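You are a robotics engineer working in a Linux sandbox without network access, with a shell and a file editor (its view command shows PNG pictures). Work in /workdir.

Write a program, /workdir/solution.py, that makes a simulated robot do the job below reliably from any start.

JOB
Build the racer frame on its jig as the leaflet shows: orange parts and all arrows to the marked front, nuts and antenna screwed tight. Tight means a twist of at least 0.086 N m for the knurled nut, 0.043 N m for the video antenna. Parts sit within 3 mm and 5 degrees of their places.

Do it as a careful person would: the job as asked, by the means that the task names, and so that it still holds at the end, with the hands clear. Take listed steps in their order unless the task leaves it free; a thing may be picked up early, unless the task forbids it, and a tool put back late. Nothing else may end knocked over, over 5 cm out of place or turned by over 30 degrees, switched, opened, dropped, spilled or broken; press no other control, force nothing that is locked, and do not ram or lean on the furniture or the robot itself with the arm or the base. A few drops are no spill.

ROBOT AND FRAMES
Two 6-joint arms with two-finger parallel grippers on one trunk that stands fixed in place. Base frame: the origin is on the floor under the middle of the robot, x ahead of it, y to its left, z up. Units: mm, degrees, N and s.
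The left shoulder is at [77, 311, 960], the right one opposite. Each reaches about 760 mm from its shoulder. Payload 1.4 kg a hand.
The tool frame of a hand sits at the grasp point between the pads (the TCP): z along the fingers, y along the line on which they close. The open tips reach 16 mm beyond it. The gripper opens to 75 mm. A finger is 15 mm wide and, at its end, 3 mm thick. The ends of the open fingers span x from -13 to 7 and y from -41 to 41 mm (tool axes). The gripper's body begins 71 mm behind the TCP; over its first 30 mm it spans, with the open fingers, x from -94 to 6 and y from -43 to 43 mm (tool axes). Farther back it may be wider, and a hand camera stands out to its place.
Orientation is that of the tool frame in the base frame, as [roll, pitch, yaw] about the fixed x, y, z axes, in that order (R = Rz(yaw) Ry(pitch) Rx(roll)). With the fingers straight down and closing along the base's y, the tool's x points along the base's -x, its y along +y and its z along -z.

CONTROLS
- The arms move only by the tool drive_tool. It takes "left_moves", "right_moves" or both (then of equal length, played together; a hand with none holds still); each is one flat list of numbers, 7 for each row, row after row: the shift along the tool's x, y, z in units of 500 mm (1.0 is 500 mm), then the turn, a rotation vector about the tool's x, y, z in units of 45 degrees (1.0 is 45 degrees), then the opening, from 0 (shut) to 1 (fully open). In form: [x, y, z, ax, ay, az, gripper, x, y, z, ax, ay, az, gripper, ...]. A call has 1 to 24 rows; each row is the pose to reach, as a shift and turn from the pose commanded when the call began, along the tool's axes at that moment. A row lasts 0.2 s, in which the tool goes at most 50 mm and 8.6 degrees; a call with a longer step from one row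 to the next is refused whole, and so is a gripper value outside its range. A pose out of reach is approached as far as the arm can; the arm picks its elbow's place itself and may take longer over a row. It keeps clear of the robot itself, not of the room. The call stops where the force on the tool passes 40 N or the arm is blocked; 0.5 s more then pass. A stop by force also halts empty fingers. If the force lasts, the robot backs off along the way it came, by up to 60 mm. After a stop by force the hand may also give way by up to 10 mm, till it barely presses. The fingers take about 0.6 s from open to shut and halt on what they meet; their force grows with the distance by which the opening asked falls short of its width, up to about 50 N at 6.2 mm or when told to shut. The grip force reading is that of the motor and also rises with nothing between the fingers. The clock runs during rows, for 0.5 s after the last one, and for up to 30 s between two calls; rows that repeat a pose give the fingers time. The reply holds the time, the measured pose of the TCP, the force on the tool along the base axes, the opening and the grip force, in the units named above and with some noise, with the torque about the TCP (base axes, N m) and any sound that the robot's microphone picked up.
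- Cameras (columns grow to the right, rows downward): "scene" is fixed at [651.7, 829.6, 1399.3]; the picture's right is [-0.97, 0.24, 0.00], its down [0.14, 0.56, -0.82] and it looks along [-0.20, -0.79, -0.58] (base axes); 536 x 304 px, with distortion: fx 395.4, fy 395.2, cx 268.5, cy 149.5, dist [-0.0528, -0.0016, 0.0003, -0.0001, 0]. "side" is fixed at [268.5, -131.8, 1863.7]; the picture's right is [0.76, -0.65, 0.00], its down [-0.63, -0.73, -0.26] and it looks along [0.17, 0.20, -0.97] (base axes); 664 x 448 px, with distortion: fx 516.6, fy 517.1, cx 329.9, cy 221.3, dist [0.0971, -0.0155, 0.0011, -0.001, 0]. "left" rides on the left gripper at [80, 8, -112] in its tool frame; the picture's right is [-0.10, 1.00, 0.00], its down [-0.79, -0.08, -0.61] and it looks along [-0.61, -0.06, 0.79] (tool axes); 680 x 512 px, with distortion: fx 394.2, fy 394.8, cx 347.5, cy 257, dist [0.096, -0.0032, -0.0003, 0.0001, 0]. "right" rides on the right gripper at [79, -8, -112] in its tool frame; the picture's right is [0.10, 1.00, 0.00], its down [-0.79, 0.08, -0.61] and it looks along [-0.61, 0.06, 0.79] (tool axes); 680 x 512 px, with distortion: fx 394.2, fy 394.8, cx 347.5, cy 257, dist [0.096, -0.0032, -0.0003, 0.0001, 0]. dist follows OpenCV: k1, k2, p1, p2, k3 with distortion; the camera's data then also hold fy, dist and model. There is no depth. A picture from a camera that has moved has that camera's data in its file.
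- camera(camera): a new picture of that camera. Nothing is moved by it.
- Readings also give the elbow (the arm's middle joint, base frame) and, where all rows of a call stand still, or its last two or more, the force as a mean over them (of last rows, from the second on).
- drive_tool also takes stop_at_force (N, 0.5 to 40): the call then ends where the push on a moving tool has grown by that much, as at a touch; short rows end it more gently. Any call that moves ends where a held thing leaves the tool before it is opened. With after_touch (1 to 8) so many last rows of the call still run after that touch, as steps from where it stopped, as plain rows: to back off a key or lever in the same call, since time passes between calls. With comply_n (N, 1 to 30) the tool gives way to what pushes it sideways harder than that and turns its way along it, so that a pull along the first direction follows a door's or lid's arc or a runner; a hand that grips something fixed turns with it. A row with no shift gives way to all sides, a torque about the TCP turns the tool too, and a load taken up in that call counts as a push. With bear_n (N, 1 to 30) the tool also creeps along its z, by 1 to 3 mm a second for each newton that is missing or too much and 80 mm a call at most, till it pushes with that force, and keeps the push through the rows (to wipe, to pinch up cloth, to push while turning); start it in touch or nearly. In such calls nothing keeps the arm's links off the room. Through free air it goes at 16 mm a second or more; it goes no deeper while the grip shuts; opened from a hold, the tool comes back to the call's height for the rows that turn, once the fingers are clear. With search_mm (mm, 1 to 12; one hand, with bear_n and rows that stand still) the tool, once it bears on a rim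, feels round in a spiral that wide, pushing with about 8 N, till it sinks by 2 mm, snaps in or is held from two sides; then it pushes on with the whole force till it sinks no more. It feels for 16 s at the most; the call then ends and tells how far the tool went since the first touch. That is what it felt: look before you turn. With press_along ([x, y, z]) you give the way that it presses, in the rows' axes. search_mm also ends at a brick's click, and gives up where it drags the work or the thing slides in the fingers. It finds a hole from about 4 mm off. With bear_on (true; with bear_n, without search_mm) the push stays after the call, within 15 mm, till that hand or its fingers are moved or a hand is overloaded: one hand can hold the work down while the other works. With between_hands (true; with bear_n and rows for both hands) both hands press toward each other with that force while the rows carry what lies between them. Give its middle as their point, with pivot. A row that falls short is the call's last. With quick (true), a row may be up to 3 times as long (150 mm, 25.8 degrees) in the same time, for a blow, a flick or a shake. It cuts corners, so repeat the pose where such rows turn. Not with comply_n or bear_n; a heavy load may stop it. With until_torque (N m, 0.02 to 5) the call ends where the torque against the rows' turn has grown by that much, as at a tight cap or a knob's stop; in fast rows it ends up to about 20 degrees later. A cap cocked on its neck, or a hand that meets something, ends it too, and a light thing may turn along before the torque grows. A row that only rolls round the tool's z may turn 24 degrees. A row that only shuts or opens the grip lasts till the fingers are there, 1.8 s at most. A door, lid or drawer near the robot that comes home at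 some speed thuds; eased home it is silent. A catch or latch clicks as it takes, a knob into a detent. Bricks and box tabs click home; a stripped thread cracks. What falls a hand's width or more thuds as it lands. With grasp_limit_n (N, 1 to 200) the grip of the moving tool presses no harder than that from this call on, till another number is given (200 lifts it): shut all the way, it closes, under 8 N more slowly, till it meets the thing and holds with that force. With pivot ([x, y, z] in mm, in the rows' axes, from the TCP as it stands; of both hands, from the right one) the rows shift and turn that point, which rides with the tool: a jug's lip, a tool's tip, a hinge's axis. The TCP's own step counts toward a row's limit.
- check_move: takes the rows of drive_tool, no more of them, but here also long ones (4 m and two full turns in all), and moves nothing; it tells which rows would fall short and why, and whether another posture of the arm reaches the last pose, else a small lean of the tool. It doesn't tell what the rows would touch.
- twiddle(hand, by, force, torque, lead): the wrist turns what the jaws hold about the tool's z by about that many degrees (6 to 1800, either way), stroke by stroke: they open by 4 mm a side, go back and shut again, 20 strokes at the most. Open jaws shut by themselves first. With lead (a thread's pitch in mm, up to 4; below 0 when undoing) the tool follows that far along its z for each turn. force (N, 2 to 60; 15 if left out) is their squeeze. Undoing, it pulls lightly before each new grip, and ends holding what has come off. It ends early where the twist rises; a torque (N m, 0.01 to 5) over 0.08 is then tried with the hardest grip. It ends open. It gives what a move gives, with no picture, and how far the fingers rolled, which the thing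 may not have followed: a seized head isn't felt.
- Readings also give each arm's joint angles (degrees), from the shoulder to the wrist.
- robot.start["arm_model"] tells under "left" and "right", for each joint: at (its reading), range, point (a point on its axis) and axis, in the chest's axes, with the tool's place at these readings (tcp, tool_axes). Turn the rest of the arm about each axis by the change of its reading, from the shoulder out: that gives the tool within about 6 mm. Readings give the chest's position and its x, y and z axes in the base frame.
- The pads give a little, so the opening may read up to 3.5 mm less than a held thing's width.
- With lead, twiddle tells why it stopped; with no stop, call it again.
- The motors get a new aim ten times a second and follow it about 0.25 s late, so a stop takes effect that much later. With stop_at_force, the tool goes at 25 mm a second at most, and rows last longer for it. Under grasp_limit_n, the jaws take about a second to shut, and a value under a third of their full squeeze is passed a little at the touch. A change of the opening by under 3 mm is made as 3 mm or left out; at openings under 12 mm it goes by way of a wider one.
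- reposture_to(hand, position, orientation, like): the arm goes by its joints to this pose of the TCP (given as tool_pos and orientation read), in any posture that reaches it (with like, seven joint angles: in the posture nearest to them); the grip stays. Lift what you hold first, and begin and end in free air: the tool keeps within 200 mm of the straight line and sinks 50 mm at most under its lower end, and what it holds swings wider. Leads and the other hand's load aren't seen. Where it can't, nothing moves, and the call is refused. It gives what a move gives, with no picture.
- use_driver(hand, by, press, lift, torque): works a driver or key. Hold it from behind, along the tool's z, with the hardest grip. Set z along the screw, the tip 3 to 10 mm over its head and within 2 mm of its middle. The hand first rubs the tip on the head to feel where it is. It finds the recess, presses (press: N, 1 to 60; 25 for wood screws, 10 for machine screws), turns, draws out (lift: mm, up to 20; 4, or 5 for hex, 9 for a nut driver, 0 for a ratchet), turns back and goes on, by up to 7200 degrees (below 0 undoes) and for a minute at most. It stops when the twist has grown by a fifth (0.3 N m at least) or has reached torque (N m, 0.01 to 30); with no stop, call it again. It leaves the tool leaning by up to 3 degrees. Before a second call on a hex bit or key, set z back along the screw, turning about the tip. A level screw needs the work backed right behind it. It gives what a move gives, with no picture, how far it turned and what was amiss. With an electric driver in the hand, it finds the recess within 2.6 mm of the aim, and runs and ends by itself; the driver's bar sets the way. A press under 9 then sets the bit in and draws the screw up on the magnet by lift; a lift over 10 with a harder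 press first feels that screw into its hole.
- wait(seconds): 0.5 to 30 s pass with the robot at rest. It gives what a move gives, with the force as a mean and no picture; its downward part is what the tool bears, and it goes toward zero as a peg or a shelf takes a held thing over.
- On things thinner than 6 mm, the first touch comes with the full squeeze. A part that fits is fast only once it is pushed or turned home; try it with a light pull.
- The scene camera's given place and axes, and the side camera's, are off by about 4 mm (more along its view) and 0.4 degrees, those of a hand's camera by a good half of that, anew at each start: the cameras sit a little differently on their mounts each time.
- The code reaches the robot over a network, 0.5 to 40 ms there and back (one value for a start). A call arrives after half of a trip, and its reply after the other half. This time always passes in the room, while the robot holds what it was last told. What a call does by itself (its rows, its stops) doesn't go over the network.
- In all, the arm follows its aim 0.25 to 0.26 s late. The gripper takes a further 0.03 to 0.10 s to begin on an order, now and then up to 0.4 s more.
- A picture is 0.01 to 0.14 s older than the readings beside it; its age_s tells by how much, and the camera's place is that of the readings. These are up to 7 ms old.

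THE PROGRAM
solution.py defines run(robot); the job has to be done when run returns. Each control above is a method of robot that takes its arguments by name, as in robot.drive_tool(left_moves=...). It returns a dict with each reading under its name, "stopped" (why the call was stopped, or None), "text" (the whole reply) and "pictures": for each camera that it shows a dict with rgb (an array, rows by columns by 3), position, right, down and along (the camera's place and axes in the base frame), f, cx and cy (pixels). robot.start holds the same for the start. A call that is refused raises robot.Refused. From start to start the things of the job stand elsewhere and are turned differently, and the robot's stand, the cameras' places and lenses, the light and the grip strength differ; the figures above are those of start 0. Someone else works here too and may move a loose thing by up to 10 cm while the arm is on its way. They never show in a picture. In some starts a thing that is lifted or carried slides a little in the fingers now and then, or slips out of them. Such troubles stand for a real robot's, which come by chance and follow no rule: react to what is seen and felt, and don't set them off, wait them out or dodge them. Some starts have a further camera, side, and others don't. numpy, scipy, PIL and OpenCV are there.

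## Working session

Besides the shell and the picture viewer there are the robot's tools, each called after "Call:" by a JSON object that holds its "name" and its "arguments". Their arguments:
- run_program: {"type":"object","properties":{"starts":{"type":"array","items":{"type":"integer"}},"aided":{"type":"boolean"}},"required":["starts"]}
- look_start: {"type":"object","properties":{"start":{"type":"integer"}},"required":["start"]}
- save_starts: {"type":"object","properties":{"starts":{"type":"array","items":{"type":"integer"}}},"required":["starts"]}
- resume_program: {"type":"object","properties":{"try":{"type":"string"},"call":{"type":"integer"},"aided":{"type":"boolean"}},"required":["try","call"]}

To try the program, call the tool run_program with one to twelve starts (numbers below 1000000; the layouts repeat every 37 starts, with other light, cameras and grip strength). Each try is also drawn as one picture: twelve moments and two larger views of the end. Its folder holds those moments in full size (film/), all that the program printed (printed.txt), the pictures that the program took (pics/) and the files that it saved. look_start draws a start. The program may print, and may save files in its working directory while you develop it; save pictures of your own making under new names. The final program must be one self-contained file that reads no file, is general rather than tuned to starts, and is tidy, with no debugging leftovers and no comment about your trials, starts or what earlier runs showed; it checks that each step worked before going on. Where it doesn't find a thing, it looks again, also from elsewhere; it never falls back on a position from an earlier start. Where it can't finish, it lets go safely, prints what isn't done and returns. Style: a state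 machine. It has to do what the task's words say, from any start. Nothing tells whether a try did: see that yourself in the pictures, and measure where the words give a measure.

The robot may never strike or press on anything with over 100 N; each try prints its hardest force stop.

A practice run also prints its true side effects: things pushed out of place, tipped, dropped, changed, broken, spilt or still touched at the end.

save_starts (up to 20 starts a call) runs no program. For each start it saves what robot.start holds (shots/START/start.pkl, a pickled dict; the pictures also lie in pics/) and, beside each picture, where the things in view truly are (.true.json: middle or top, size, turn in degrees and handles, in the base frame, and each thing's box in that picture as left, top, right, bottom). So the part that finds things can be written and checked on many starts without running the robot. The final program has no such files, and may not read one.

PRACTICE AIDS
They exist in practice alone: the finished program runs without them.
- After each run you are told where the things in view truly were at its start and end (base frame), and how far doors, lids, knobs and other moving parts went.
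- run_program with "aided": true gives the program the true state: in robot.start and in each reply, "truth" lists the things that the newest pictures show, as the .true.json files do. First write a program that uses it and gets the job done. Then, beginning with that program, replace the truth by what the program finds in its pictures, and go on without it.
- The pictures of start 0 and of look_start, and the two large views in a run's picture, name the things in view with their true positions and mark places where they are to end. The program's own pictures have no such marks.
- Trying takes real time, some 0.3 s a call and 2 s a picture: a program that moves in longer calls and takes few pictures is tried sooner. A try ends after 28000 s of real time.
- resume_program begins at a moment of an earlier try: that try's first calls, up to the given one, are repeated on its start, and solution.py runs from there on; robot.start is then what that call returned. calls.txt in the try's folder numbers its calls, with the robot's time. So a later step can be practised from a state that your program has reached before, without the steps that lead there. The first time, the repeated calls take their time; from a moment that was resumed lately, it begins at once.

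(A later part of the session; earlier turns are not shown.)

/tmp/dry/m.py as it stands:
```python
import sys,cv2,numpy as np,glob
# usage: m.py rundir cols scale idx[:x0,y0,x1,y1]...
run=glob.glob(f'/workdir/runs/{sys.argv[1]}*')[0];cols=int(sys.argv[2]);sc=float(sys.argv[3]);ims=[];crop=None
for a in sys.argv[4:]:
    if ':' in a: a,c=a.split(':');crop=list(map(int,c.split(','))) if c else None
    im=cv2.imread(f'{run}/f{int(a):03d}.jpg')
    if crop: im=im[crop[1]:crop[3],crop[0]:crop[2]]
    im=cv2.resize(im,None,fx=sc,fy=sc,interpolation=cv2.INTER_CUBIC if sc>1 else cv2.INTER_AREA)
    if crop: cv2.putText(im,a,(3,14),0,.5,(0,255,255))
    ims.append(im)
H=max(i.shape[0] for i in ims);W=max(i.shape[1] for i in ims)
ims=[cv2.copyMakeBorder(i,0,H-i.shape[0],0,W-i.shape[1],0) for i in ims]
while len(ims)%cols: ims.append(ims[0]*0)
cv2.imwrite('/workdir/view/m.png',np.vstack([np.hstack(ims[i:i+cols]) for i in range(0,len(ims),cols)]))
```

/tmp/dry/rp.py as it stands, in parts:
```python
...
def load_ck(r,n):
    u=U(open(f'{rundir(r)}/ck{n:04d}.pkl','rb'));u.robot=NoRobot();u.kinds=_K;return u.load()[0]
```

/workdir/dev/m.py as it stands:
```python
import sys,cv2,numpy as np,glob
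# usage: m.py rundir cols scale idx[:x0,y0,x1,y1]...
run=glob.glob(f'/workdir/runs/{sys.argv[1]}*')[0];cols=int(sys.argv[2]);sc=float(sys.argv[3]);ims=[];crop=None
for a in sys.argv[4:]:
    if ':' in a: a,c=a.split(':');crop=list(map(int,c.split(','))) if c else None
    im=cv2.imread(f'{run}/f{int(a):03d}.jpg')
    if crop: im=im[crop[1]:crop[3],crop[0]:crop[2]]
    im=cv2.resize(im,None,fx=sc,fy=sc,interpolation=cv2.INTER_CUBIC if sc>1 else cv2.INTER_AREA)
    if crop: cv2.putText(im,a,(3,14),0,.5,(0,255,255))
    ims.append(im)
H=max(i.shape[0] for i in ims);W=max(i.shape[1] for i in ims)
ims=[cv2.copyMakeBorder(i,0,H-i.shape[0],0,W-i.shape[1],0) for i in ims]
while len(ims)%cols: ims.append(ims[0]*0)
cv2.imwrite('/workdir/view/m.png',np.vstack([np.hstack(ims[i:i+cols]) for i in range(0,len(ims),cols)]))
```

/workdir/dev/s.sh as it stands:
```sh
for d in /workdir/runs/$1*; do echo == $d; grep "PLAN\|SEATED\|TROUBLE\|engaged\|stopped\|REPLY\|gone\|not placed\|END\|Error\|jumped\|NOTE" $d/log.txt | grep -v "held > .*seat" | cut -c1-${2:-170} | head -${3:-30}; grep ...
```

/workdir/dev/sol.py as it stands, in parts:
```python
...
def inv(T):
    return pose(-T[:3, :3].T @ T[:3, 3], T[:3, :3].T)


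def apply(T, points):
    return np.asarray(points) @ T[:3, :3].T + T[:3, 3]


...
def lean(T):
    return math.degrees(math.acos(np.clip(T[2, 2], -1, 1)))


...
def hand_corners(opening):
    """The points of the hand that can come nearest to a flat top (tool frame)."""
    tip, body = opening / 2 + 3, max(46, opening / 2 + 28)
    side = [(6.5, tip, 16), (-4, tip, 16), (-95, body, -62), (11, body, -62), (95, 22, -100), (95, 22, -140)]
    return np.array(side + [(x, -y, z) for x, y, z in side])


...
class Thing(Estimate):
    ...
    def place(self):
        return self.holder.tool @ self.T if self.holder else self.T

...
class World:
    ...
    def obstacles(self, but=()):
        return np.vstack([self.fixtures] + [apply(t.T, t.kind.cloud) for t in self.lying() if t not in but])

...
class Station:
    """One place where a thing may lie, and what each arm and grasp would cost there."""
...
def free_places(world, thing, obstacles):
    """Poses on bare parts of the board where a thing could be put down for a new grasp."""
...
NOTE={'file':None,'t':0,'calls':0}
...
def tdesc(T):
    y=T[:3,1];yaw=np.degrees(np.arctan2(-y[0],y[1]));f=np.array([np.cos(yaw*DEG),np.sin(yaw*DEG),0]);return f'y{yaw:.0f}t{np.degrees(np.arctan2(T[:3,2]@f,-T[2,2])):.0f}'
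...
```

```bash
cd /workdir && cat dev/rp.py; for s in 10 2 11; do sh dev/s.sh 024_start$s/ 150 14 | grep -v "no way"; ls runs/024_start$s/ck* | tail -16 | head -3; done; grep "gripped\|TRUTH" runs/024_start2/log.txt | cut -c1-150 | head -8
```

```text
"""replay of saved looks"""
import sys,glob,pickle,io,zlib,types,os,time
import numpy as np
src=open('/workdir/dev/sol.py').read()+open('/workdir/dev/hook.py').read().replace('World.look=look','').replace('def checkpoint','def _checkpoint')
exec(compile(src,'sol','exec'),globals())
from rect0 import origin
_K=all_kinds()
class NoRobot:
    def camera(s,camera): return {'pictures':{camera:s.pic[camera]}}
def rundir(r): return glob.glob(f'/workdir/runs/{r}*')[0]
def load_look(r,n):
    b,pic,truth=pickle.load(open(f'{rundir(r)}/l{n:03d}.pkl','rb'));pic={k:{**p,'rgb':cv2.imdecode(p['rgb'],1)} for k,p in pic.items()}
    u=U(io.BytesIO(zlib.decompress(b)));u.robot=NoRobot();u.robot.pic=pic;u.robot.truth=truth;u.kinds=_K
    w,arm,wanted=u.load();w.board=board_shape();return w,arm,wanted
def load_ck(r,n):
    u=U(open(f'{rundir(r)}/ck{n:04d}.pkl','rb'));u.robot=NoRobot();u.kinds=_K;return u.load()[0]
== /workdir/runs/024_start10/calls.txt
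== /workdir/runs/024_start10/ck0013.pkl
== /workdir/runs/024_start10/ck0031.pkl
== /workdir/runs/024_start10/ck0040.pkl
== /workdir/runs/024_start10/ck0062.pkl
== /workdir/runs/024_start10/ck0095.pkl
== /workdir/runs/024_start10/ck0106.pkl
== /workdir/runs/024_start10/ck0110.pkl
== /workdir/runs/024_start10/ck0114.pkl
== /workdir/runs/024_start10/ck0117.pkl
== /workdir/runs/024_start10/ck0120.pkl
== /workdir/runs/024_start10/ck0122.pkl
== /workdir/runs/024_start10/ck0124.pkl
== /workdir/runs/024_start10/ck0126.pkl
== /workdir/runs/024_start10/ck0128.pkl
== /workdir/runs/024_start10/ck0130.pkl
== /workdir/runs/024_start10/ck0132.pkl
== /workdir/runs/024_start10/ck0134.pkl
== /workdir/runs/024_start10/ck0136.pkl
== /workdir/runs/024_start10/f000.jpg
== /workdir/runs/024_start10/f001.jpg
== /workdir/runs/024_start10/f002.jpg
== /workdir/runs/024_start10/f003.jpg
== /workdir/runs/024_start10/f004.jpg
== /workdir/runs/024_start10/f005.jpg
== /workdir/runs/024_start10/f006.jpg
== /workdir/runs/024_start10/f007.jpg
== /workdir/runs/024_start10/f008.jpg
== /workdir/runs/024_start10/f009.jpg
== /workdir/runs/024_start10/f010.jpg
== /workdir/runs/024_start10/f011.jpg
== /workdir/runs/024_start10/f012.jpg
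== /workdir/runs/024_start10/f013.jpg
== /workdir/runs/024_start10/f014.jpg
== /workdir/runs/024_start10/f015.jpg
== /workdir/runs/024_start10/f016.jpg
== /workdir/runs/024_start10/f017.jpg
== /workdir/runs/024_start10/f018.jpg
== /workdir/runs/024_start10/f019.jpg
== /workdir/runs/024_start10/f020.jpg
== /workdir/runs/024_start10/f021.jpg
== /workdir/runs/024_start10/f022.jpg
== /workdir/runs/024_start10/f023.jpg
== /workdir/runs/024_start10/f024.jpg
== /workdir/runs/024_start10/f025.jpg
== /workdir/runs/024_start10/f026.jpg
== /workdir/runs/024_start10/f027.jpg
== /workdir/runs/024_start10/f028.jpg
== /workdir/runs/024_start10/f029.jpg
== /workdir/runs/024_start10/f030.jpg
== /workdir/runs/024_start10/f031.jpg
== /workdir/runs/024_start10/f032.jpg
== /workdir/runs/024_start10/f033.jpg
== /workdir/runs/024_start10/f034.jpg
== /workdir/runs/024_start10/f035.jpg
== /workdir/runs/024_start10/f036.jpg
== /workdir/runs/024_start10/f037.jpg
== /workdir/runs/024_start10/f038.jpg
== /workdir/runs/024_start10/f039.jpg
== /workdir/runs/024_start10/f040.jpg
== /workdir/runs/024_start10/f041.jpg
== /workdir/runs/024_start10/f042.jpg
== /workdir/runs/024_start10/f043.jpg
== /workdir/runs/024_start10/f044.jpg
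== /workdir/runs/024_start10/f045.jpg
== /workdir/runs/024_start10/f046.jpg
== /workdir/runs/024_start10/f047.jpg
== /workdir/runs/024_start10/f048.jpg
== /workdir/runs/024_start10/f049.jpg
== /workdir/runs/024_start10/f050.jpg
== /workdir/runs/024_start10/f051.jpg
== /workdir/runs/024_start10/f052.jpg
== /workdir/runs/024_start10/f053.jpg
== /workdir/runs/024_start10/f054.jpg
== /workdir/runs/024_start10/f055.jpg
== /workdir/runs/024_start10/f056.jpg
== /workdir/runs/024_start10/f057.jpg
== /workdir/runs/024_start10/f058.jpg
== /workdir/runs/024_start10/f059.jpg
== /workdir/runs/024_start10/film
== /workdir/runs/024_start10/film.png
== /workdir/runs/024_start10/l000.pkl
== /workdir/runs/024_start10/l001.pkl
== /workdir/runs/024_start10/l002.pkl
== /workdir/runs/024_start10/l003.pkl
== /workdir/runs/024_start10/l004.pkl
== /workdir/runs/024_start10/l005.pkl
== /workdir/runs/024_start10/l006.pkl
== /workdir/runs/024_start10/l007.pkl
== /workdir/runs/024_start10/l008.pkl
== /workdir/runs/024_start10/l009.pkl
== /workdir/runs/024_start10/l010.pkl
== /workdir/runs/024_start10/l011.pkl
== /workdir/runs/024_start10/l012.pkl
== /workdir/runs/024_start10/l013.pkl
== /workdir/runs/024_start10/l014.pkl
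== /workdir/runs/024_start10/l015.pkl
== /workdir/runs/024_start10/l016.pkl
== /workdir/runs/024_start10/l018.pkl
== /workdir/runs/024_start10/l020.pkl
== /workdir/runs/024_start10/l022.pkl
== /workdir/runs/024_start10/l024.pkl
== /workdir/runs/024_start10/l026.pkl
== /workdir/runs/024_start10/l028.pkl
== /workdir/runs/024_start10/l030.pkl
== /workdir/runs/024_start10/l032.pkl
== /workdir/runs/024_start10/l033.pkl
== /workdir/runs/024_start10/l034.pkl
== /workdir/runs/024_start10/l035.pkl
== /workdir/runs/024_start10/l036.pkl
== /workdir/runs/024_start10/l038.pkl
== /workdir/runs/024_start10/l040.pkl
== /workdir/runs/024_start10/l042.pkl
== /workdir/runs/024_start10/l044.pkl
== /workdir/runs/024_start10/l046.pkl
== /workdir/runs/024_start10/l048.pkl
== /workdir/runs/024_start10/l050.pkl
== /workdir/runs/024_start10/l052.pkl
== /workdir/runs/024_start10/l054.pkl
== /workdir/runs/024_start10/l056.pkl
== /workdir/runs/024_start10/l058.pkl
== /workdir/runs/024_start10/log.txt
== /workdir/runs/024_start10/pics
== /workdir/runs/024_start10/printed.txt
== /workdir/runs/024_start10/solution.py
== /workdir/runs/024_start10/trace.txt
runs/024_start10/ck0040.pkl
runs/024_start10/ck0062.pkl
runs/024_start10/ck0095.pkl
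== /workdir/runs/024_start2/calls.txt
== /workdir/runs/024_start2/ck0014.pkl
== /workdir/runs/024_start2/ck0025.pkl
== /workdir/runs/024_start2/ck0032.pkl
== /workdir/runs/024_start2/ck0047.pkl
== /workdir/runs/024_start2/ck0094.pkl
== /workdir/runs/024_start2/ck0105.pkl
== /workdir/runs/024_start2/ck0109.pkl
== /workdir/runs/024_start2/ck0113.pkl
== /workdir/runs/024_start2/ck0116.pkl
== /workdir/runs/024_start2/ck0118.pkl
== /workdir/runs/024_start2/ck0120.pkl
== /workdir/runs/024_start2/ck0122.pkl
== /workdir/runs/024_start2/ck0124.pkl
== /workdir/runs/024_start2/ck0126.pkl
== /workdir/runs/024_start2/ck0128.pkl
== /workdir/runs/024_start2/ck0130.pkl
== /workdir/runs/024_start2/ck0132.pkl
== /workdir/runs/024_start2/ck0134.pkl
== /workdir/runs/024_start2/f000.jpg
== /workdir/runs/024_start2/f001.jpg
== /workdir/runs/024_start2/f002.jpg
== /workdir/runs/024_start2/f003.jpg
== /workdir/runs/024_start2/f004.jpg
== /workdir/runs/024_start2/f005.jpg
== /workdir/runs/024_start2/f006.jpg
== /workdir/runs/024_start2/f007.jpg
== /workdir/runs/024_start2/f008.jpg
== /workdir/runs/024_start2/f009.jpg
== /workdir/runs/024_start2/f010.jpg
== /workdir/runs/024_start2/f011.jpg
== /workdir/runs/024_start2/f012.jpg
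== /workdir/runs/024_start2/f013.jpg
== /workdir/runs/024_start2/f014.jpg
== /workdir/runs/024_start2/f015.jpg
== /workdir/runs/024_start2/f016.jpg
== /workdir/runs/024_start2/f017.jpg
== /workdir/runs/024_start2/f018.jpg
== /workdir/runs/024_start2/f019.jpg
== /workdir/runs/024_start2/f020.jpg
== /workdir/runs/024_start2/f021.jpg
== /workdir/runs/024_start2/f022.jpg
== /workdir/runs/024_start2/f023.jpg
== /workdir/runs/024_start2/f024.jpg
== /workdir/runs/024_start2/f025.jpg
== /workdir/runs/024_start2/f026.jpg
== /workdir/runs/024_start2/f027.jpg
== /workdir/runs/024_start2/f028.jpg
== /workdir/runs/024_start2/f029.jpg
== /workdir/runs/024_start2/f030.jpg
== /workdir/runs/024_start2/f031.jpg
== /workdir/runs/024_start2/f032.jpg
== /workdir/runs/024_start2/f033.jpg
== /workdir/runs/024_start2/f034.jpg
== /workdir/runs/024_start2/f035.jpg
== /workdir/runs/024_start2/f036.jpg
== /workdir/runs/024_start2/f037.jpg
== /workdir/runs/024_start2/f038.jpg
== /workdir/runs/024_start2/f039.jpg
== /workdir/runs/024_start2/f040.jpg
== /workdir/runs/024_start2/f041.jpg
== /workdir/runs/024_start2/f042.jpg
== /workdir/runs/024_start2/f043.jpg
== /workdir/runs/024_start2/f044.jpg
== /workdir/runs/024_start2/f045.jpg
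== /workdir/runs/024_start2/f046.jpg
== /workdir/runs/024_start2/f047.jpg
== /workdir/runs/024_start2/f048.jpg
== /workdir/runs/024_start2/f049.jpg
== /workdir/runs/024_start2/f050.jpg
== /workdir/runs/024_start2/f051.jpg
== /workdir/runs/024_start2/f052.jpg
== /workdir/runs/024_start2/f053.jpg
== /workdir/runs/024_start2/f054.jpg
== /workdir/runs/024_start2/f055.jpg
== /workdir/runs/024_start2/f056.jpg
== /workdir/runs/024_start2/f057.jpg
== /workdir/runs/024_start2/f058.jpg
== /workdir/runs/024_start2/f059.jpg
== /workdir/runs/024_start2/f060.jpg
== /workdir/runs/024_start2/f061.jpg
== /workdir/runs/024_start2/f062.jpg
== /workdir/runs/024_start2/f063.jpg
== /workdir/runs/024_start2/film
== /workdir/runs/024_start2/film.png
== /workdir/runs/024_start2/l000.pkl
== /workdir/runs/024_start2/l001.pkl
== /workdir/runs/024_start2/l002.pkl
== /workdir/runs/024_start2/l003.pkl
== /workdir/runs/024_start2/l004.pkl
== /workdir/runs/024_start2/l005.pkl
== /workdir/runs/024_start2/l006.pkl
== /workdir/runs/024_start2/l007.pkl
== /workdir/runs/024_start2/l008.pkl
== /workdir/runs/024_start2/l009.pkl
== /workdir/runs/024_start2/l010.pkl
== /workdir/runs/024_start2/l011.pkl
== /workdir/runs/024_start2/l012.pkl
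== /workdir/runs/024_start2/l013.pkl
== /workdir/runs/024_start2/l014.pkl
== /workdir/runs/024_start2/l015.pkl
== /workdir/runs/024_start2/l016.pkl
== /workdir/runs/024_start2/l018.pkl
== /workdir/runs/024_start2/l020.pkl
== /workdir/runs/024_start2/l022.pkl
== /workdir/runs/024_start2/l024.pkl
== /workdir/runs/024_start2/l026.pkl
== /workdir/runs/024_start2/l028.pkl
== /workdir/runs/024_start2/l030.pkl
== /workdir/runs/024_start2/l032.pkl
== /workdir/runs/024_start2/l034.pkl
== /workdir/runs/024_start2/l036.pkl
== /workdir/runs/024_start2/l037.pkl
== /workdir/runs/024_start2/l038.pkl
== /workdir/runs/024_start2/l039.pkl
== /workdir/runs/024_start2/l040.pkl
== /workdir/runs/024_start2/l042.pkl
== /workdir/runs/024_start2/l044.pkl
== /workdir/runs/024_start2/l046.pkl
== /workdir/runs/024_start2/l048.pkl
== /workdir/runs/024_start2/l050.pkl
== /workdir/runs/024_start2/l052.pkl
== /workdir/runs/024_start2/l054.pkl
== /workdir/runs/024_start2/l056.pkl
== /workdir/runs/024_start2/l058.pkl
== /workdir/runs/024_start2/l060.pkl
== /workdir/runs/024_start2/l062.pkl
== /workdir/runs/024_start2/log.txt
== /workdir/runs/024_start2/pics
== /workdir/runs/024_start2/printed.txt
== /workdir/runs/024_start2/solution.py
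== /workdir/runs/024_start2/trace.txt
runs/024_start2/ck0032.pkl
runs/024_start2/ck0047.pkl
runs/024_start2/ck0094.pkl
== /workdir/runs/024_start11/calls.txt
== /workdir/runs/024_start11/ck0014.pkl
== /workdir/runs/024_start11/ck0024.pkl
== /workdir/runs/024_start11/ck0034.pkl
== /workdir/runs/024_start11/ck0047.pkl
== /workdir/runs/024_start11/ck0086.pkl
== /workdir/runs/024_start11/ck0102.pkl
== /workdir/runs/024_start11/ck0114.pkl
== /workdir/runs/024_start11/ck0119.pkl
== /workdir/runs/024_start11/ck0134.pkl
== /workdir/runs/024_start11/ck0192.pkl
== /workdir/runs/024_start11/ck0204.pkl
== /workdir/runs/024_start11/ck0258.pkl
== /workdir/runs/024_start11/ck0273.pkl
== /workdir/runs/024_start11/ck0278.pkl
== /workdir/runs/024_start11/ck0281.pkl
== /workdir/runs/024_start11/ck0284.pkl
== /workdir/runs/024_start11/ck0286.pkl
== /workdir/runs/024_start11/ck0288.pkl
== /workdir/runs/024_start11/ck0290.pkl
== /workdir/runs/024_start11/ck0292.pkl
== /workdir/runs/024_start11/ck0294.pkl
== /workdir/runs/024_start11/ck0296.pkl
== /workdir/runs/024_start11/ck0298.pkl
== /workdir/runs/024_start11/ck0300.pkl
== /workdir/runs/024_start11/ck0302.pkl
== /workdir/runs/024_start11/f000.jpg
== /workdir/runs/024_start11/f001.jpg
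== /workdir/runs/024_start11/f002.jpg
== /workdir/runs/024_start11/f003.jpg
== /workdir/runs/024_start11/f004.jpg
== /workdir/runs/024_start11/f005.jpg
== /workdir/runs/024_start11/f006.jpg
== /workdir/runs/024_start11/f007.jpg
== /workdir/runs/024_start11/f008.jpg
== /workdir/runs/024_start11/f009.jpg
== /workdir/runs/024_start11/f010.jpg
== /workdir/runs/024_start11/f011.jpg
== /workdir/runs/024_start11/f012.jpg
== /workdir/runs/024_start11/f013.jpg
== /workdir/runs/024_start11/f014.jpg
== /workdir/runs/024_start11/f015.jpg
== /workdir/runs/024_start11/f016.jpg
== /workdir/runs/024_start11/f017.jpg
== /workdir/runs/024_start11/f018.jpg
== /workdir/runs/024_start11/f019.jpg
== /workdir/runs/024_start11/f020.jpg
== /workdir/runs/024_start11/f021.jpg
== /workdir/runs/024_start11/f022.jpg
== /workdir/runs/024_start11/f023.jpg
== /workdir/runs/024_start11/f024.jpg
== /workdir/runs/024_start11/f025.jpg
== /workdir/runs/024_start11/f026.jpg
== /workdir/runs/024_start11/f027.jpg
== /workdir/runs/024_start11/f028.jpg
== /workdir/runs/024_start11/f029.jpg
== /workdir/runs/024_start11/f030.jpg
== /workdir/runs/024_start11/f031.jpg
== /workdir/runs/024_start11/f032.jpg
== /workdir/runs/024_start11/f033.jpg
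== /workdir/runs/024_start11/f034.jpg
== /workdir/runs/024_start11/f035.jpg
== /workdir/runs/024_start11/f036.jpg
== /workdir/runs/024_start11/f037.jpg
== /workdir/runs/024_start11/f038.jpg
== /workdir/runs/024_start11/f039.jpg
== /workdir/runs/024_start11/f040.jpg
== /workdir/runs/024_start11/f041.jpg
== /workdir/runs/024_start11/f042.jpg
== /workdir/runs/024_start11/f043.jpg
== /workdir/runs/024_start11/f044.jpg
== /workdir/runs/024_start11/f045.jpg
== /workdir/runs/024_start11/f046.jpg
== /workdir/runs/024_start11/f047.jpg
== /workdir/runs/024_start11/f048.jpg
== /workdir/runs/024_start11/f049.jpg
== /workdir/runs/024_start11/f050.jpg
== /workdir/runs/024_start11/f051.jpg
== /workdir/runs/024_start11/f052.jpg
== /workdir/runs/024_start11/f053.jpg
== /workdir/runs/024_start11/f054.jpg
== /workdir/runs/024_start11/f055.jpg
== /workdir/runs/024_start11/f056.jpg
== /workdir/runs/024_start11/f057.jpg
== /workdir/runs/024_start11/f058.jpg
== /workdir/runs/024_start11/f059.jpg
== /workdir/runs/024_start11/f060.jpg
== /workdir/runs/024_start11/f061.jpg
== /workdir/runs/024_start11/f062.jpg
== /workdir/runs/024_start11/f063.jpg
== /workdir/runs/024_start11/f064.jpg
== /workdir/runs/024_start11/f065.jpg
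== /workdir/runs/024_start11/f066.jpg
== /workdir/runs/024_start11/f067.jpg
== /workdir/runs/024_start11/f068.jpg
== /workdir/runs/024_start11/f069.jpg
== /workdir/runs/024_start11/f070.jpg
== /workdir/runs/024_start11/f071.jpg
== /workdir/runs/024_start11/f072.jpg
== /workdir/runs/024_start11/f073.jpg
== /workdir/runs/024_start11/f074.jpg
== /workdir/runs/024_start11/f075.jpg
== /workdir/runs/024_start11/f076.jpg
== /workdir/runs/024_start11/f077.jpg
== /workdir/runs/024_start11/f078.jpg
== /workdir/runs/024_start11/f079.jpg
== /workdir/runs/024_start11/f080.jpg
== /workdir/runs/024_start11/f081.jpg
== /workdir/runs/024_start11/f082.jpg
== /workdir/runs/024_start11/f083.jpg
== /workdir/runs/024_start11/f084.jpg
== /workdir/runs/024_start11/f085.jpg
== /workdir/runs/024_start11/f086.jpg
== /workdir/runs/024_start11/f087.jpg
== /workdir/runs/024_start11/f088.jpg
== /workdir/runs/024_start11/f089.jpg
== /workdir/runs/024_start11/f090.jpg
== /workdir/runs/024_start11/f091.jpg
== /workdir/runs/024_start11/f092.jpg
== /workdir/runs/024_start11/f093.jpg
== /workdir/runs/024_start11/f094.jpg
== /workdir/runs/024_start11/f095.jpg
== /workdir/runs/024_start11/f096.jpg
== /workdir/runs/024_start11/f097.jpg
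== /workdir/runs/024_start11/f098.jpg
== /workdir/runs/024_start11/f099.jpg
== /workdir/runs/024_start11/f100.jpg
== /workdir/runs/024_start11/f101.jpg
== /workdir/runs/024_start11/f102.jpg
== /workdir/runs/024_start11/f103.jpg
== /workdir/runs/024_start11/f104.jpg
== /workdir/runs/024_start11/f105.jpg
== /workdir/runs/024_start11/f106.jpg
== /workdir/runs/024_start11/f107.jpg
== /workdir/runs/024_start11/f108.jpg
== /workdir/runs/024_start11/f109.jpg
== /workdir/runs/024_start11/f110.jpg
== /workdir/runs/024_start11/f111.jpg
== /workdir/runs/024_start11/f112.jpg
== /workdir/runs/024_start11/f113.jpg
== /workdir/runs/024_start11/f114.jpg
== /workdir/runs/024_start11/f115.jpg
== /workdir/runs/024_start11/f116.jpg
== /workdir/runs/024_start11/f117.jpg
== /workdir/runs/024_start11/f118.jpg
== /workdir/runs/024_start11/f119.jpg
== /workdir/runs/024_start11/f120.jpg
== /workdir/runs/024_start11/f121.jpg
== /workdir/runs/024_start11/f122.jpg
== /workdir/runs/024_start11/film
== /workdir/runs/024_start11/film.png
== /workdir/runs/024_start11/l000.pkl
== /workdir/runs/024_start11/l001.pkl
== /workdir/runs/024_start11/l002.pkl
== /workdir/runs/024_start11/l003.pkl
== /workdir/runs/024_start11/l004.pkl
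== /workdir/runs/024_start11/l005.pkl
== /workdir/runs/024_start11/l006.pkl
== /workdir/runs/024_start11/l007.pkl
== /workdir/runs/024_start11/l008.pkl
== /workdir/runs/024_start11/l009.pkl
== /workdir/runs/024_start11/l010.pkl
== /workdir/runs/024_start11/l011.pkl
== /workdir/runs/024_start11/l012.pkl
== /workdir/runs/024_start11/l013.pkl
== /workdir/runs/024_start11/l014.pkl
== /workdir/runs/024_start11/l015.pkl
== /workdir/runs/024_start11/l016.pkl
== /workdir/runs/024_start11/l018.pkl
== /workdir/runs/024_start11/l020.pkl
== /workdir/runs/024_start11/l022.pkl
== /workdir/runs/024_start11/l024.pkl
== /workdir/runs/024_start11/l026.pkl
== /workdir/runs/024_start11/l028.pkl
== /workdir/runs/024_start11/l030.pkl
== /workdir/runs/024_start11/l032.pkl
== /workdir/runs/024_start11/l033.pkl
== /workdir/runs/024_start11/l034.pkl
== /workdir/runs/024_start11/l035.pkl
== /workdir/runs/024_start11/l036.pkl
== /workdir/runs/024_start11/l037.pkl
== /workdir/runs/024_start11/l038.pkl
== /workdir/runs/024_start11/l039.pkl
== /workdir/runs/024_start11/l040.pkl
== /workdir/runs/024_start11/l041.pkl
== /workdir/runs/024_start11/l042.pkl
== /workdir/runs/024_start11/l043.pkl
== /workdir/runs/024_start11/l045.pkl
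== /workdir/runs/024_start11/l047.pkl
== /workdir/runs/024_start11/l049.pkl
== /workdir/runs/024_start11/l051.pkl
== /workdir/runs/024_start11/l053.pkl
== /workdir/runs/024_start11/l055.pkl
== /workdir/runs/024_start11/l057.pkl
== /workdir/runs/024_start11/l059.pkl
== /workdir/runs/024_start11/l061.pkl
== /workdir/runs/024_start11/l063.pkl
== /workdir/runs/024_start11/l065.pkl
== /workdir/runs/024_start11/l067.pkl
== /workdir/runs/024_start11/l068.pkl
== /workdir/runs/024_start11/l069.pkl
== /workdir/runs/024_start11/l070.pkl
== /workdir/runs/024_start11/l071.pkl
== /workdir/runs/024_start11/l073.pkl
== /workdir/runs/024_start11/l075.pkl
== /workdir/runs/024_start11/l077.pkl
== /workdir/runs/024_start11/l079.pkl
== /workdir/runs/024_start11/l081.pkl
== /workdir/runs/024_start11/l083.pkl
== /workdir/runs/024_start11/l085.pkl
== /workdir/runs/024_start11/l087.pkl
== /workdir/runs/024_start11/l089.pkl
== /workdir/runs/024_start11/l091.pkl
== /workdir/runs/024_start11/l093.pkl
== /workdir/runs/024_start11/l095.pkl
== /workdir/runs/024_start11/l096.pkl
== /workdir/runs/024_start11/l097.pkl
== /workdir/runs/024_start11/l098.pkl
== /workdir/runs/024_start11/l099.pkl
== /workdir/runs/024_start11/l101.pkl
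== /workdir/runs/024_start11/l103.pkl
== /workdir/runs/024_start11/l105.pkl
== /workdir/runs/024_start11/l107.pkl
== /workdir/runs/024_start11/l109.pkl
== /workdir/runs/024_start11/l111.pkl
== /workdir/runs/024_start11/l113.pkl
== /workdir/runs/024_start11/l115.pkl
== /workdir/runs/024_start11/l117.pkl
== /workdir/runs/024_start11/l119.pkl
== /workdir/runs/024_start11/l121.pkl
== /workdir/runs/024_start11/log.txt
== /workdir/runs/024_start11/pics
== /workdir/runs/024_start11/printed.txt
== /workdir/runs/024_start11/solution.py
== /workdir/runs/024_start11/trace.txt
runs/024_start11/ck0192.pkl
runs/024_start11/ck0204.pkl
runs/024_start11/ck0258.pkl
[14 24] TRUTH bottom -0.0,-0.0,-0.0,0d; orange -0.3,2.7,0.1,0d; orange -0.3,2.9,0.1,-0d; blue m -0.5,3.0,0.1,0d; blue m -0.3,2.7,0.1,0d; arm cl 0.1,0.
[23 39] gripped blue motor arm 26.90 for 26.00
[25 40] TRUTH bottom 0.1,0.0,-0.1,0d; orange -0.3,2.9,0.1,0d; orange -0.3,2.9,0.1,-0d; blue m -0.4,2.7,0.1,0d; arm cl 0.0,0.0,0.1,-0d; top pl 0.3,-0.2
[32 54] TRUTH bottom 0.2,-0.0,-0.1,0d; orange -0.2,2.9,-0.0,0d; orange -0.3,2.6,0.0,-0d; blue m -3.3,0.2,0.0,1d; blue m -0.4,2.7,-0.1,0d; arm cl -0.0,
[45 79] gripped blue motor arm 26.90 for 26.00
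[47 80] TRUTH bottom 0.1,-0.1,-0.1,-0d; orange -0.1,3.2,-0.1,-0d; orange -0.4,2.4,0.4,-0d; blue m -0.3,2.8,-0.1,0d; arm cl -0.1,-0.0,0.1,-0d; top pl 0
[94 123] TRUTH bottom 0.5,0.2,-0.2,-0d; orange -0.1,3.2,-0.1,-0d; orange -0.4,2.5,0.3,-0d; blue m -2.4,2.0,-0.1,0d; blue m -0.3,2.8,-0.1,0d; arm cl -0
[103 137] gripped blue motor arm 12.30 for 12.40grep: /workdir/runs/024_start10/calls.txt/log.txt: Not a directory
grep: /workdir/runs/024_start10/calls.txt/log.txt: Not a directory
grep: /workdir/runs/024_start10/ck0013.pkl/log.txt: Not a directory
grep: /workdir/runs/024_start10/ck0013.pkl/log.txt: Not a directory
grep: /workdir/runs/024_start10/ck0031.pkl/log.txt: Not a directory
grep: /workdir/runs/024_start10/ck0031.pkl/log.txt: Not a directory
grep: /workdir/runs/024_start10/ck0040.pkl/log.txt: Not a directory
grep: /workdir/runs/024_start10/ck0040.pkl/log.txt: Not a directory
grep: /workdir/runs/024_start10/ck0062.pkl/log.txt: Not a directory
grep: /workdir/runs/024_start10/ck0062.pkl/log.txt: Not a directory
grep: /workdir/runs/024_start10/ck0095.pkl/log.txt: Not a directory
grep: /workdir/runs/024_start10/ck0095.pkl/log.txt: Not a directory
grep: /workdir/runs/024_start10/ck0106.pkl/log.txt: Not a directory
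grep: /workdir/runs/024_start10/ck0106.pkl/log.txt: Not a directory
grep: /workdir/runs/024_start10/ck0110.pkl/log.txt: Not a directory
grep: /workdir/runs/024_start10/ck0110.pkl/log.txt: Not a directory
grep: /workdir/runs/024_start10/ck0114.pkl/log.txt: Not a directory
grep: /workdir/runs/024_start10/ck0114.pkl/log.txt: Not a directory
grep: /workdir/runs/024_start10/ck0117.pkl/log.txt: Not a directory
grep: /workdir/runs/024_start10/ck0117.pkl/log.txt: Not a directory
grep: /workdir/runs/024_start10/ck0120.pkl/log.txt: Not a directory
grep: /workdir/runs/024_start10/ck0120.pkl/log.txt: Not a directory
grep: /workdir/runs/024_start10/ck0122.pkl/log.txt: Not a directory
grep: /workdir/runs/024_start10/ck0122.pkl/log.txt: Not a directory
grep: /workdir/runs/024_start10/ck0124.pkl/log.txt: Not a directory
grep: /workdir/runs/024_start10/ck0124.pkl/log.txt: Not a directory
grep: /workdir/runs/024_start10/ck0126.pkl/log.txt: Not a directory
grep: /workdir/runs/024_start10/ck0126.pkl/log.txt: Not a directory
grep: /workdir/runs/024_start10/ck0128.pkl/log.txt: Not a directory
grep: /workdir/runs/024_start10/ck0128.pkl/log.txt: Not a directory
grep: /workdir/runs/024_start10/ck0130.pkl/log.txt: Not a directory
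grep: /workdir/runs/024_start10/ck0130.pkl/log.txt: Not a directory
grep: /workdir/runs/024_start10/ck0132.pkl/log.txt: Not a directory
grep: /workdir/runs/024_start10/ck0132.pkl/log.txt: Not a directory
grep: /workdir/runs/024_start10/ck0134.pkl/log.txt: Not a directory
grep: /workdir/runs/024_start10/ck0134.pkl/log.txt: Not a directory
grep: /workdir/runs/024_start10/ck0136.pkl/log.txt: Not a directory
grep: /workdir/runs/024_start10/ck0136.pkl/log.txt: Not a directory
grep: /workdir/runs/024_start10/f000.jpg/log.txt: Not a directory
grep: /workdir/runs/024_start10/f000.jpg/log.txt: Not a directory
grep: /workdir/runs/024_start10/f001.jpg/log.txt: Not a directory
grep: /workdir/runs/024_start10/f001.jpg/log.txt: Not a directory
grep: /workdir/runs/024_start10/f002.jpg/log.txt: Not a directory
grep: /workdir/runs/024_start10/f002.jpg/log.txt: Not a directory
grep: /workdir/runs/024_start10/f003.jpg/log.txt: Not a directory
grep: /workdir/runs/024_start10/f003.jpg/log.txt: Not a directory
grep: /workdir/runs/024_start10/f004.jpg/log.txt: Not a directory
grep: /workdir/runs/024_start10/f004.jpg/log.txt: Not a directory
grep: /workdir/runs/024_start10/f005.jpg/log.txt: Not a directory
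grep: /workdir/runs/024_start10/f005.jpg/log.txt: Not a directory
grep: /workdir/runs/024_start10/f006.jpg/log.txt: Not a directory
grep: /workdir/runs/024_start10/f006.jpg/log.txt: Not a directory
grep: /workdir/runs/024_start10/f007.jpg/log.txt: Not a directory
grep: /workdir/runs/024_start10/f007.jpg/log.txt: Not a directory
grep: /workdir/runs/024_start10/f008.jpg/log.txt: Not a directory
grep: /workdir/runs/024_start10/f008.jpg/log.txt: Not a directory
grep: /workdir/runs/024_start10/f009.jpg/log.txt: Not a directory
grep: /workdir/runs/024_start10/f009.jpg/log.txt: Not a directory
grep: /workdir/runs/024_start10/f010.jpg/log.txt: Not a directory
grep: /workdir/runs/024_start10/f010.jpg/log.txt: Not a directory
grep: /workdir/runs/024_start10/f011.jpg/log.txt: Not a directory
grep: /workdir/runs/024_start10/f011.jpg/log.txt: Not a directory
grep: /workdir/runs/024_start10/f012.jpg/log.txt: Not a directory
grep: /workdir/runs/024_start10/f012.jpg/log.txt: Not a directory
grep: /workdir/runs/024_start10/f013.jpg/log.txt: Not a directory
grep: /workdir/runs/024_start10/f013.jpg/log.txt: Not a directory
grep: /workdir/runs/024_start10/f014.jpg/log.txt: Not a directory
grep: /workdir/runs/024_start10/f014.jpg/log.txt: Not a directory
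grep: /workdir/runs/024_start10/f015.jpg/log.txt: Not a directory
< truncated lines 70-917 >
... Not a directory
grep: /workdir/runs/024_start11/l069.pkl/log.txt: Not a directory
grep: /workdir/runs/024_start11/l070.pkl/log.txt: Not a directory
grep: /workdir/runs/024_start11/l070.pkl/log.txt: Not a directory
grep: /workdir/runs/024_start11/l071.pkl/log.txt: Not a directory
grep: /workdir/runs/024_start11/l071.pkl/log.txt: Not a directory
grep: /workdir/runs/024_start11/l073.pkl/log.txt: Not a directory
grep: /workdir/runs/024_start11/l073.pkl/log.txt: Not a directory
grep: /workdir/runs/024_start11/l075.pkl/log.txt: Not a directory
grep: /workdir/runs/024_start11/l075.pkl/log.txt: Not a directory
grep: /workdir/runs/024_start11/l077.pkl/log.txt: Not a directory
grep: /workdir/runs/024_start11/l077.pkl/log.txt: Not a directory
grep: /workdir/runs/024_start11/l079.pkl/log.txt: Not a directory
grep: /workdir/runs/024_start11/l079.pkl/log.txt: Not a directory
grep: /workdir/runs/024_start11/l081.pkl/log.txt: Not a directory
grep: /workdir/runs/024_start11/l081.pkl/log.txt: Not a directory
grep: /workdir/runs/024_start11/l083.pkl/log.txt: Not a directory
grep: /workdir/runs/024_start11/l083.pkl/log.txt: Not a directory
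grep: /workdir/runs/024_start11/l085.pkl/log.txt: Not a directory
grep: /workdir/runs/024_start11/l085.pkl/log.txt: Not a directory
grep: /workdir/runs/024_start11/l087.pkl/log.txt: Not a directory
grep: /workdir/runs/024_start11/l087.pkl/log.txt: Not a directory
grep: /workdir/runs/024_start11/l089.pkl/log.txt: Not a directory
grep: /workdir/runs/024_start11/l089.pkl/log.txt: Not a directory
grep: /workdir/runs/024_start11/l091.pkl/log.txt: Not a directory
grep: /workdir/runs/024_start11/l091.pkl/log.txt: Not a directory
grep: /workdir/runs/024_start11/l093.pkl/log.txt: Not a directory
grep: /workdir/runs/024_start11/l093.pkl/log.txt: Not a directory
grep: /workdir/runs/024_start11/l095.pkl/log.txt: Not a directory
grep: /workdir/runs/024_start11/l095.pkl/log.txt: Not a directory
grep: /workdir/runs/024_start11/l096.pkl/log.txt: Not a directory
grep: /workdir/runs/024_start11/l096.pkl/log.txt: Not a directory
grep: /workdir/runs/024_start11/l097.pkl/log.txt: Not a directory
grep: /workdir/runs/024_start11/l097.pkl/log.txt: Not a directory
grep: /workdir/runs/024_start11/l098.pkl/log.txt: Not a directory
grep: /workdir/runs/024_start11/l098.pkl/log.txt: Not a directory
grep: /workdir/runs/024_start11/l099.pkl/log.txt: Not a directory
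grep: /workdir/runs/024_start11/l099.pkl/log.txt: Not a directory
grep: /workdir/runs/024_start11/l101.pkl/log.txt: Not a directory
grep: /workdir/runs/024_start11/l101.pkl/log.txt: Not a directory
grep: /workdir/runs/024_start11/l103.pkl/log.txt: Not a directory
grep: /workdir/runs/024_start11/l103.pkl/log.txt: Not a directory
grep: /workdir/runs/024_start11/l105.pkl/log.txt: Not a directory
grep: /workdir/runs/024_start11/l105.pkl/log.txt: Not a directory
grep: /workdir/runs/024_start11/l107.pkl/log.txt: Not a directory
grep: /workdir/runs/024_start11/l107.pkl/log.txt: Not a directory
grep: /workdir/runs/024_start11/l109.pkl/log.txt: Not a directory
grep: /workdir/runs/024_start11/l109.pkl/log.txt: Not a directory
grep: /workdir/runs/024_start11/l111.pkl/log.txt: Not a directory
grep: /workdir/runs/024_start11/l111.pkl/log.txt: Not a directory
grep: /workdir/runs/024_start11/l113.pkl/log.txt: Not a directory
grep: /workdir/runs/024_start11/l113.pkl/log.txt: Not a directory
grep: /workdir/runs/024_start11/l115.pkl/log.txt: Not a directory
grep: /workdir/runs/024_start11/l115.pkl/log.txt: Not a directory
grep: /workdir/runs/024_start11/l117.pkl/log.txt: Not a directory
grep: /workdir/runs/024_start11/l117.pkl/log.txt: Not a directory
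grep: /workdir/runs/024_start11/l119.pkl/log.txt: Not a directory
grep: /workdir/runs/024_start11/l119.pkl/log.txt: Not a directory
grep: /workdir/runs/024_start11/l121.pkl/log.txt: Not a directory
grep: /workdir/runs/024_start11/l121.pkl/log.txt: Not a directory
grep: /workdir/runs/024_start11/log.txt/log.txt: Not a directory
grep: /workdir/runs/024_start11/log.txt/log.txt: Not a directory
grep: /workdir/runs/024_start11/pics/log.txt: No such file or directory
grep: /workdir/runs/024_start11/pics/log.txt: No such file or directory
grep: /workdir/runs/024_start11/printed.txt/log.txt: Not a directory
grep: /workdir/runs/024_start11/printed.txt/log.txt: Not a directory
grep: /workdir/runs/024_start11/solution.py/log.txt: Not a directory
grep: /workdir/runs/024_start11/solution.py/log.txt: Not a directory
grep: /workdir/runs/024_start11/trace.txt/log.txt: Not a directory
grep: /workdir/runs/024_start11/trace.txt/log.txt: Not a directory
```

```bash
cd /workdir && cat > dev/s.sh <<'EOF'
# s.sh RUN START [width] [lines]
d=/workdir/runs/$1_start$2; echo == $d; grep "PLAN\|SEATED\|TROUBLE\|engaged\|stopped\|gone\|not placed\|END\|Error\|jumped\|NOTE" $d/log.txt | grep -v "held > .*seat" | cut -c1-${3:-150} | uniq -f2 | head -${4:-30}; grep STATE $d/log.txt | tail -1
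EOF
sed -i "s|def rundir(r): .*|def rundir(r): return (glob.glob(f'/workdir/runs/{r}') or glob.glob(f'/workdir/runs/{r}*'))[0]|" dev/rp.py
sed -i "s|run=glob.glob(f'/workdir/runs/{sys.argv\[1\]}\*')\[0\]|run=(glob.glob(f'/workdir/runs/{sys.argv[1]}') or glob.glob(f'/workdir/runs/{sys.argv[1]}*'))[0]|" dev/m.py
sh dev/s.sh 024 10 130 9;  sh dev/s.sh 024 2 130 9
cat > dev/t42.py <<'EOF'
from rp import *
for r,n in(('024_start10',106),('024_start2',105)):
    b=load_ck(r,n);w=b.world;th=b.thing;print(th.T.round(2),lean(th.place),th.place[:3,3])
    k=th.kind;obs=w.obstacles(but=[th]);G=np.concatenate([k.grasps,[inv(th.T)]]);W=np.r_[k.widths,th.width]
    fp=list(free_places(w,th,obs));print(len(fp),inv(th.T)[:3,3],tdesc(inv(th.T)))
    T=fp[3][0];S=Station(th,T,w.arms,G,W,obs);print(S.cost[:,0,-1],apply(S.tools[0,-1],hand_corners(th.width+8))[:,2].round(1))
EOF
cd dev && python3 t42.py
```

```text
== /workdir/runs/024_start10
[13 28] PLAN blue motor arm cost 13.1 left G[-5.3 -5.3 23.7] y-45t48 open 39.0 > y30t48 @-67,129
[31 48] PLAN blue motor arm cost 10.1 left G[-6.4 -5.7 23.1] held > y30t48 @-67,129
[40 64] PLAN blue motor arm cost 3.7 right G[-4.7 -4.7 24.4] y31t43 open 39.0 > y0t42 seat rel 0.0
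[95 142] SEATED blue motor arm [ 0.85 -0.22  0.89  0.99 -0.61 -0.56] frame [ 0.09 -0.1  -0.18  0.05  0.23  0.02] 0.71
[95 142] PLAN blue motor arm cost 11.1 left G[-41.5   0.   18.3] y-90t24 open 25.4 > y-15t24 @-67,129
[106 156] TROUBLE there is no way to bring the blue motor arm to its place
[114 167]   camera not placed right
[114 167] TROUBLE there is no way to bring the blue motor arm to its place
[117 171]   camera not placed right
[136 175] STATE give_up wall 517 cpu 72
== /workdir/runs/024_start2
[14 24] PLAN blue motor arm cost 12.0 left G[-3.9 -3.9 25. ] y-45t36 open 39.0 > y30t36 @-67,129
[25 40] PLAN blue motor arm cost 8.9 left G[-4.8 -4.3 25.7] held > y29t36 @-67,129
[32 54] PLAN blue motor arm cost 3.7 right G[-4.7 -4.7 24.4] y30t42 open 39.0 > y0t42 seat rel 0.0
[94 123] SEATED blue motor arm [-0.31 -1.12  0.37  0.14 -0.06 -0.63] frame [ 0.41  0.23 -0.25  0.08  0.15 -0.06] 0.73
[94 123] PLAN blue motor arm cost 11.5 left G[-38.3   0.   18.1] y-90t12 open 25.4 > y30t12 @-82,162
[105 138] TROUBLE there is no way to bring the blue motor arm to its place
[113 148]   camera not placed right
[113 148] TROUBLE there is no way to bring the blue motor arm to its place
[116 152]   camera not placed right
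[134 152] STATE give_up wall 455 cpu 56
[[ -0.89   0.    -0.45 -30.76]
 [ -0.     1.     0.01  -0.12]
 [  0.45   0.01  -0.89  32.16]
 [  0.     0.     0.     1.  ]] 3.62751168150661 [-67.18 199.42  19.88]
115 [-41.89  -0.2   15.04] y0t27
[inf inf] [ -2.    2.7 113.5  66.2  62.4  98.2  -2.4   2.3 112.3  65.   61.8  97.6]
[[ -0.97   0.    -0.25 -34.01]
 [ -0.     1.     0.01   0.04]
 [  0.25   0.01  -0.97  23.06]
 [  0.     0.     0.     1.  ]] 3.4933561329034717 [-69.47 199.7   22.09]
120 [-38.68  -0.27  13.88] y0t14
[inf inf] [ -3.   -0.4  98.2  71.9  87.4 126.2  -3.4  -0.8  96.9  70.5  86.8 125.5]
```

```bash
cd /workdir && sh dev/s.sh 024 11 150 30; grep -A14 "^\[274 342\] TROUBLE" runs/024_start11/log.txt | cut -c1-200 | grep -v "look\|off"; python3 dev/m.py 024_start11 2 0.75 97 98 99 100
```

```text
== /workdir/runs/024_start11
[14 36] PLAN blue motor arm cost 13.4 left G[-3.9 -3.9 25. ] y-45t36 open 39.0 > y-45t36 @-120,-184
[24 50] PLAN blue motor arm cost 11.2 left G[-5.7 -5.7 23. ] held > y-46t37 @-120,-184
[34 72] PLAN blue motor arm cost 5.2 right G[-3.3 -5.7 24.4] y-30t41 open 39.0 > y15t42 seat rel 0.0
[86 135] SEATED blue motor arm [ 0.08  0.56 -0.   -0.19 -0.09 -0.29] frame [ 0.16 -0.23  0.19 -0.29  0.26  0.1 ] 0.74
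[86 135] PLAN blue motor arm cost 10.0 left G[-44.7   0.   17.2] y90t-0 open 25.4 > y-105t0 @-99,153
[102 159] PLAN blue motor arm cost 9.3 left G[-45.7  -0.2  17.6] held > y-105t1 @-99,153
[114 182] PLAN blue motor arm cost 4.3 left G[-3.3  5.7 24.4] y15t43 open 39.0 > y-15t42 seat rel 0.0
[119 191] PLAN blue motor arm cost 3.1 left G[-3.3  5.7 24.4] y16t43 open 39.0 > y-15t42 seat rel 0.0
[159 236] not engaged
[192 258] SEATED blue motor arm [ 0.27  0.89  0.24 -0.37 -0.32  0.88] frame [ 0.19  0.02  0.07 -0.    0.03  0.11] 0.67
[192 258] PLAN orange motor arm cost 2.4 left G[ 2.3 -3.9 25.4] y30t30 open 39.0 > y-15t30 seat rel 0.0
[221 294] not engaged
[258 322] SEATED orange motor arm [ 0.49 -0.03  0.3   0.05 -0.37  0.17] frame [ 0.07  0.34 -0.   -0.02  0.08  0.04] 0.78
[258 322] PLAN orange motor arm cost 2.1 left G[ 2.5 -2.5 25.6] y45t23 open 39.0 > y-90t24 seat rel 0.0
[274 342]   REPLY drive_tool stopped in row 7 (left hand): the held thing left the tool; the commanded pose is now the measured one
[274 342] stopped left stopped in row 7 (left hand): the held thing left the tool; the commanded pose is now the measured one [ 32.65 100.04 -13.82  -
[274 342] TROUBLE the hand was stopped on its way
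[278 344] TROUBLE there is no way to bring the orange motor arm to its place
[304 397] END
[302 355] STATE give_up wall 976 cpu 116
[274 342] TROUBLE the hand was stopped on its way
[274 342] STATE recover wall 848 cpu 75
[278 344]   found orange motor arm [ 53.73 237.56  14.31] yaw -22.05 lean 103.31 share 0.56 0.80 1.00 dist 282.00
[278 344]   film 99
[278 344]   film 100
[278 344] STATE choose wall 856 cpu 76
[278 344] TRUTH bottom 0.2,-0.5,-0.1,0d; orange -1.2,1.9,-7.7,-2d tilt78/103; orange 2.0,1.4,0.1,0d; blue m -2.6,2.0,0.1,0d; blue m -2.2,-2.2,-0.1,0d; arm cl 0.0,0.1,-0.1,0d; top pl -0.0,0.0,-0.3,-0d;
[278 344] TROUBLE there is no way to bring the orange motor arm to its place
[278 344] STATE recover wall 860 cpu 79
[281 350]   film 101
[281 350]   film 102
```

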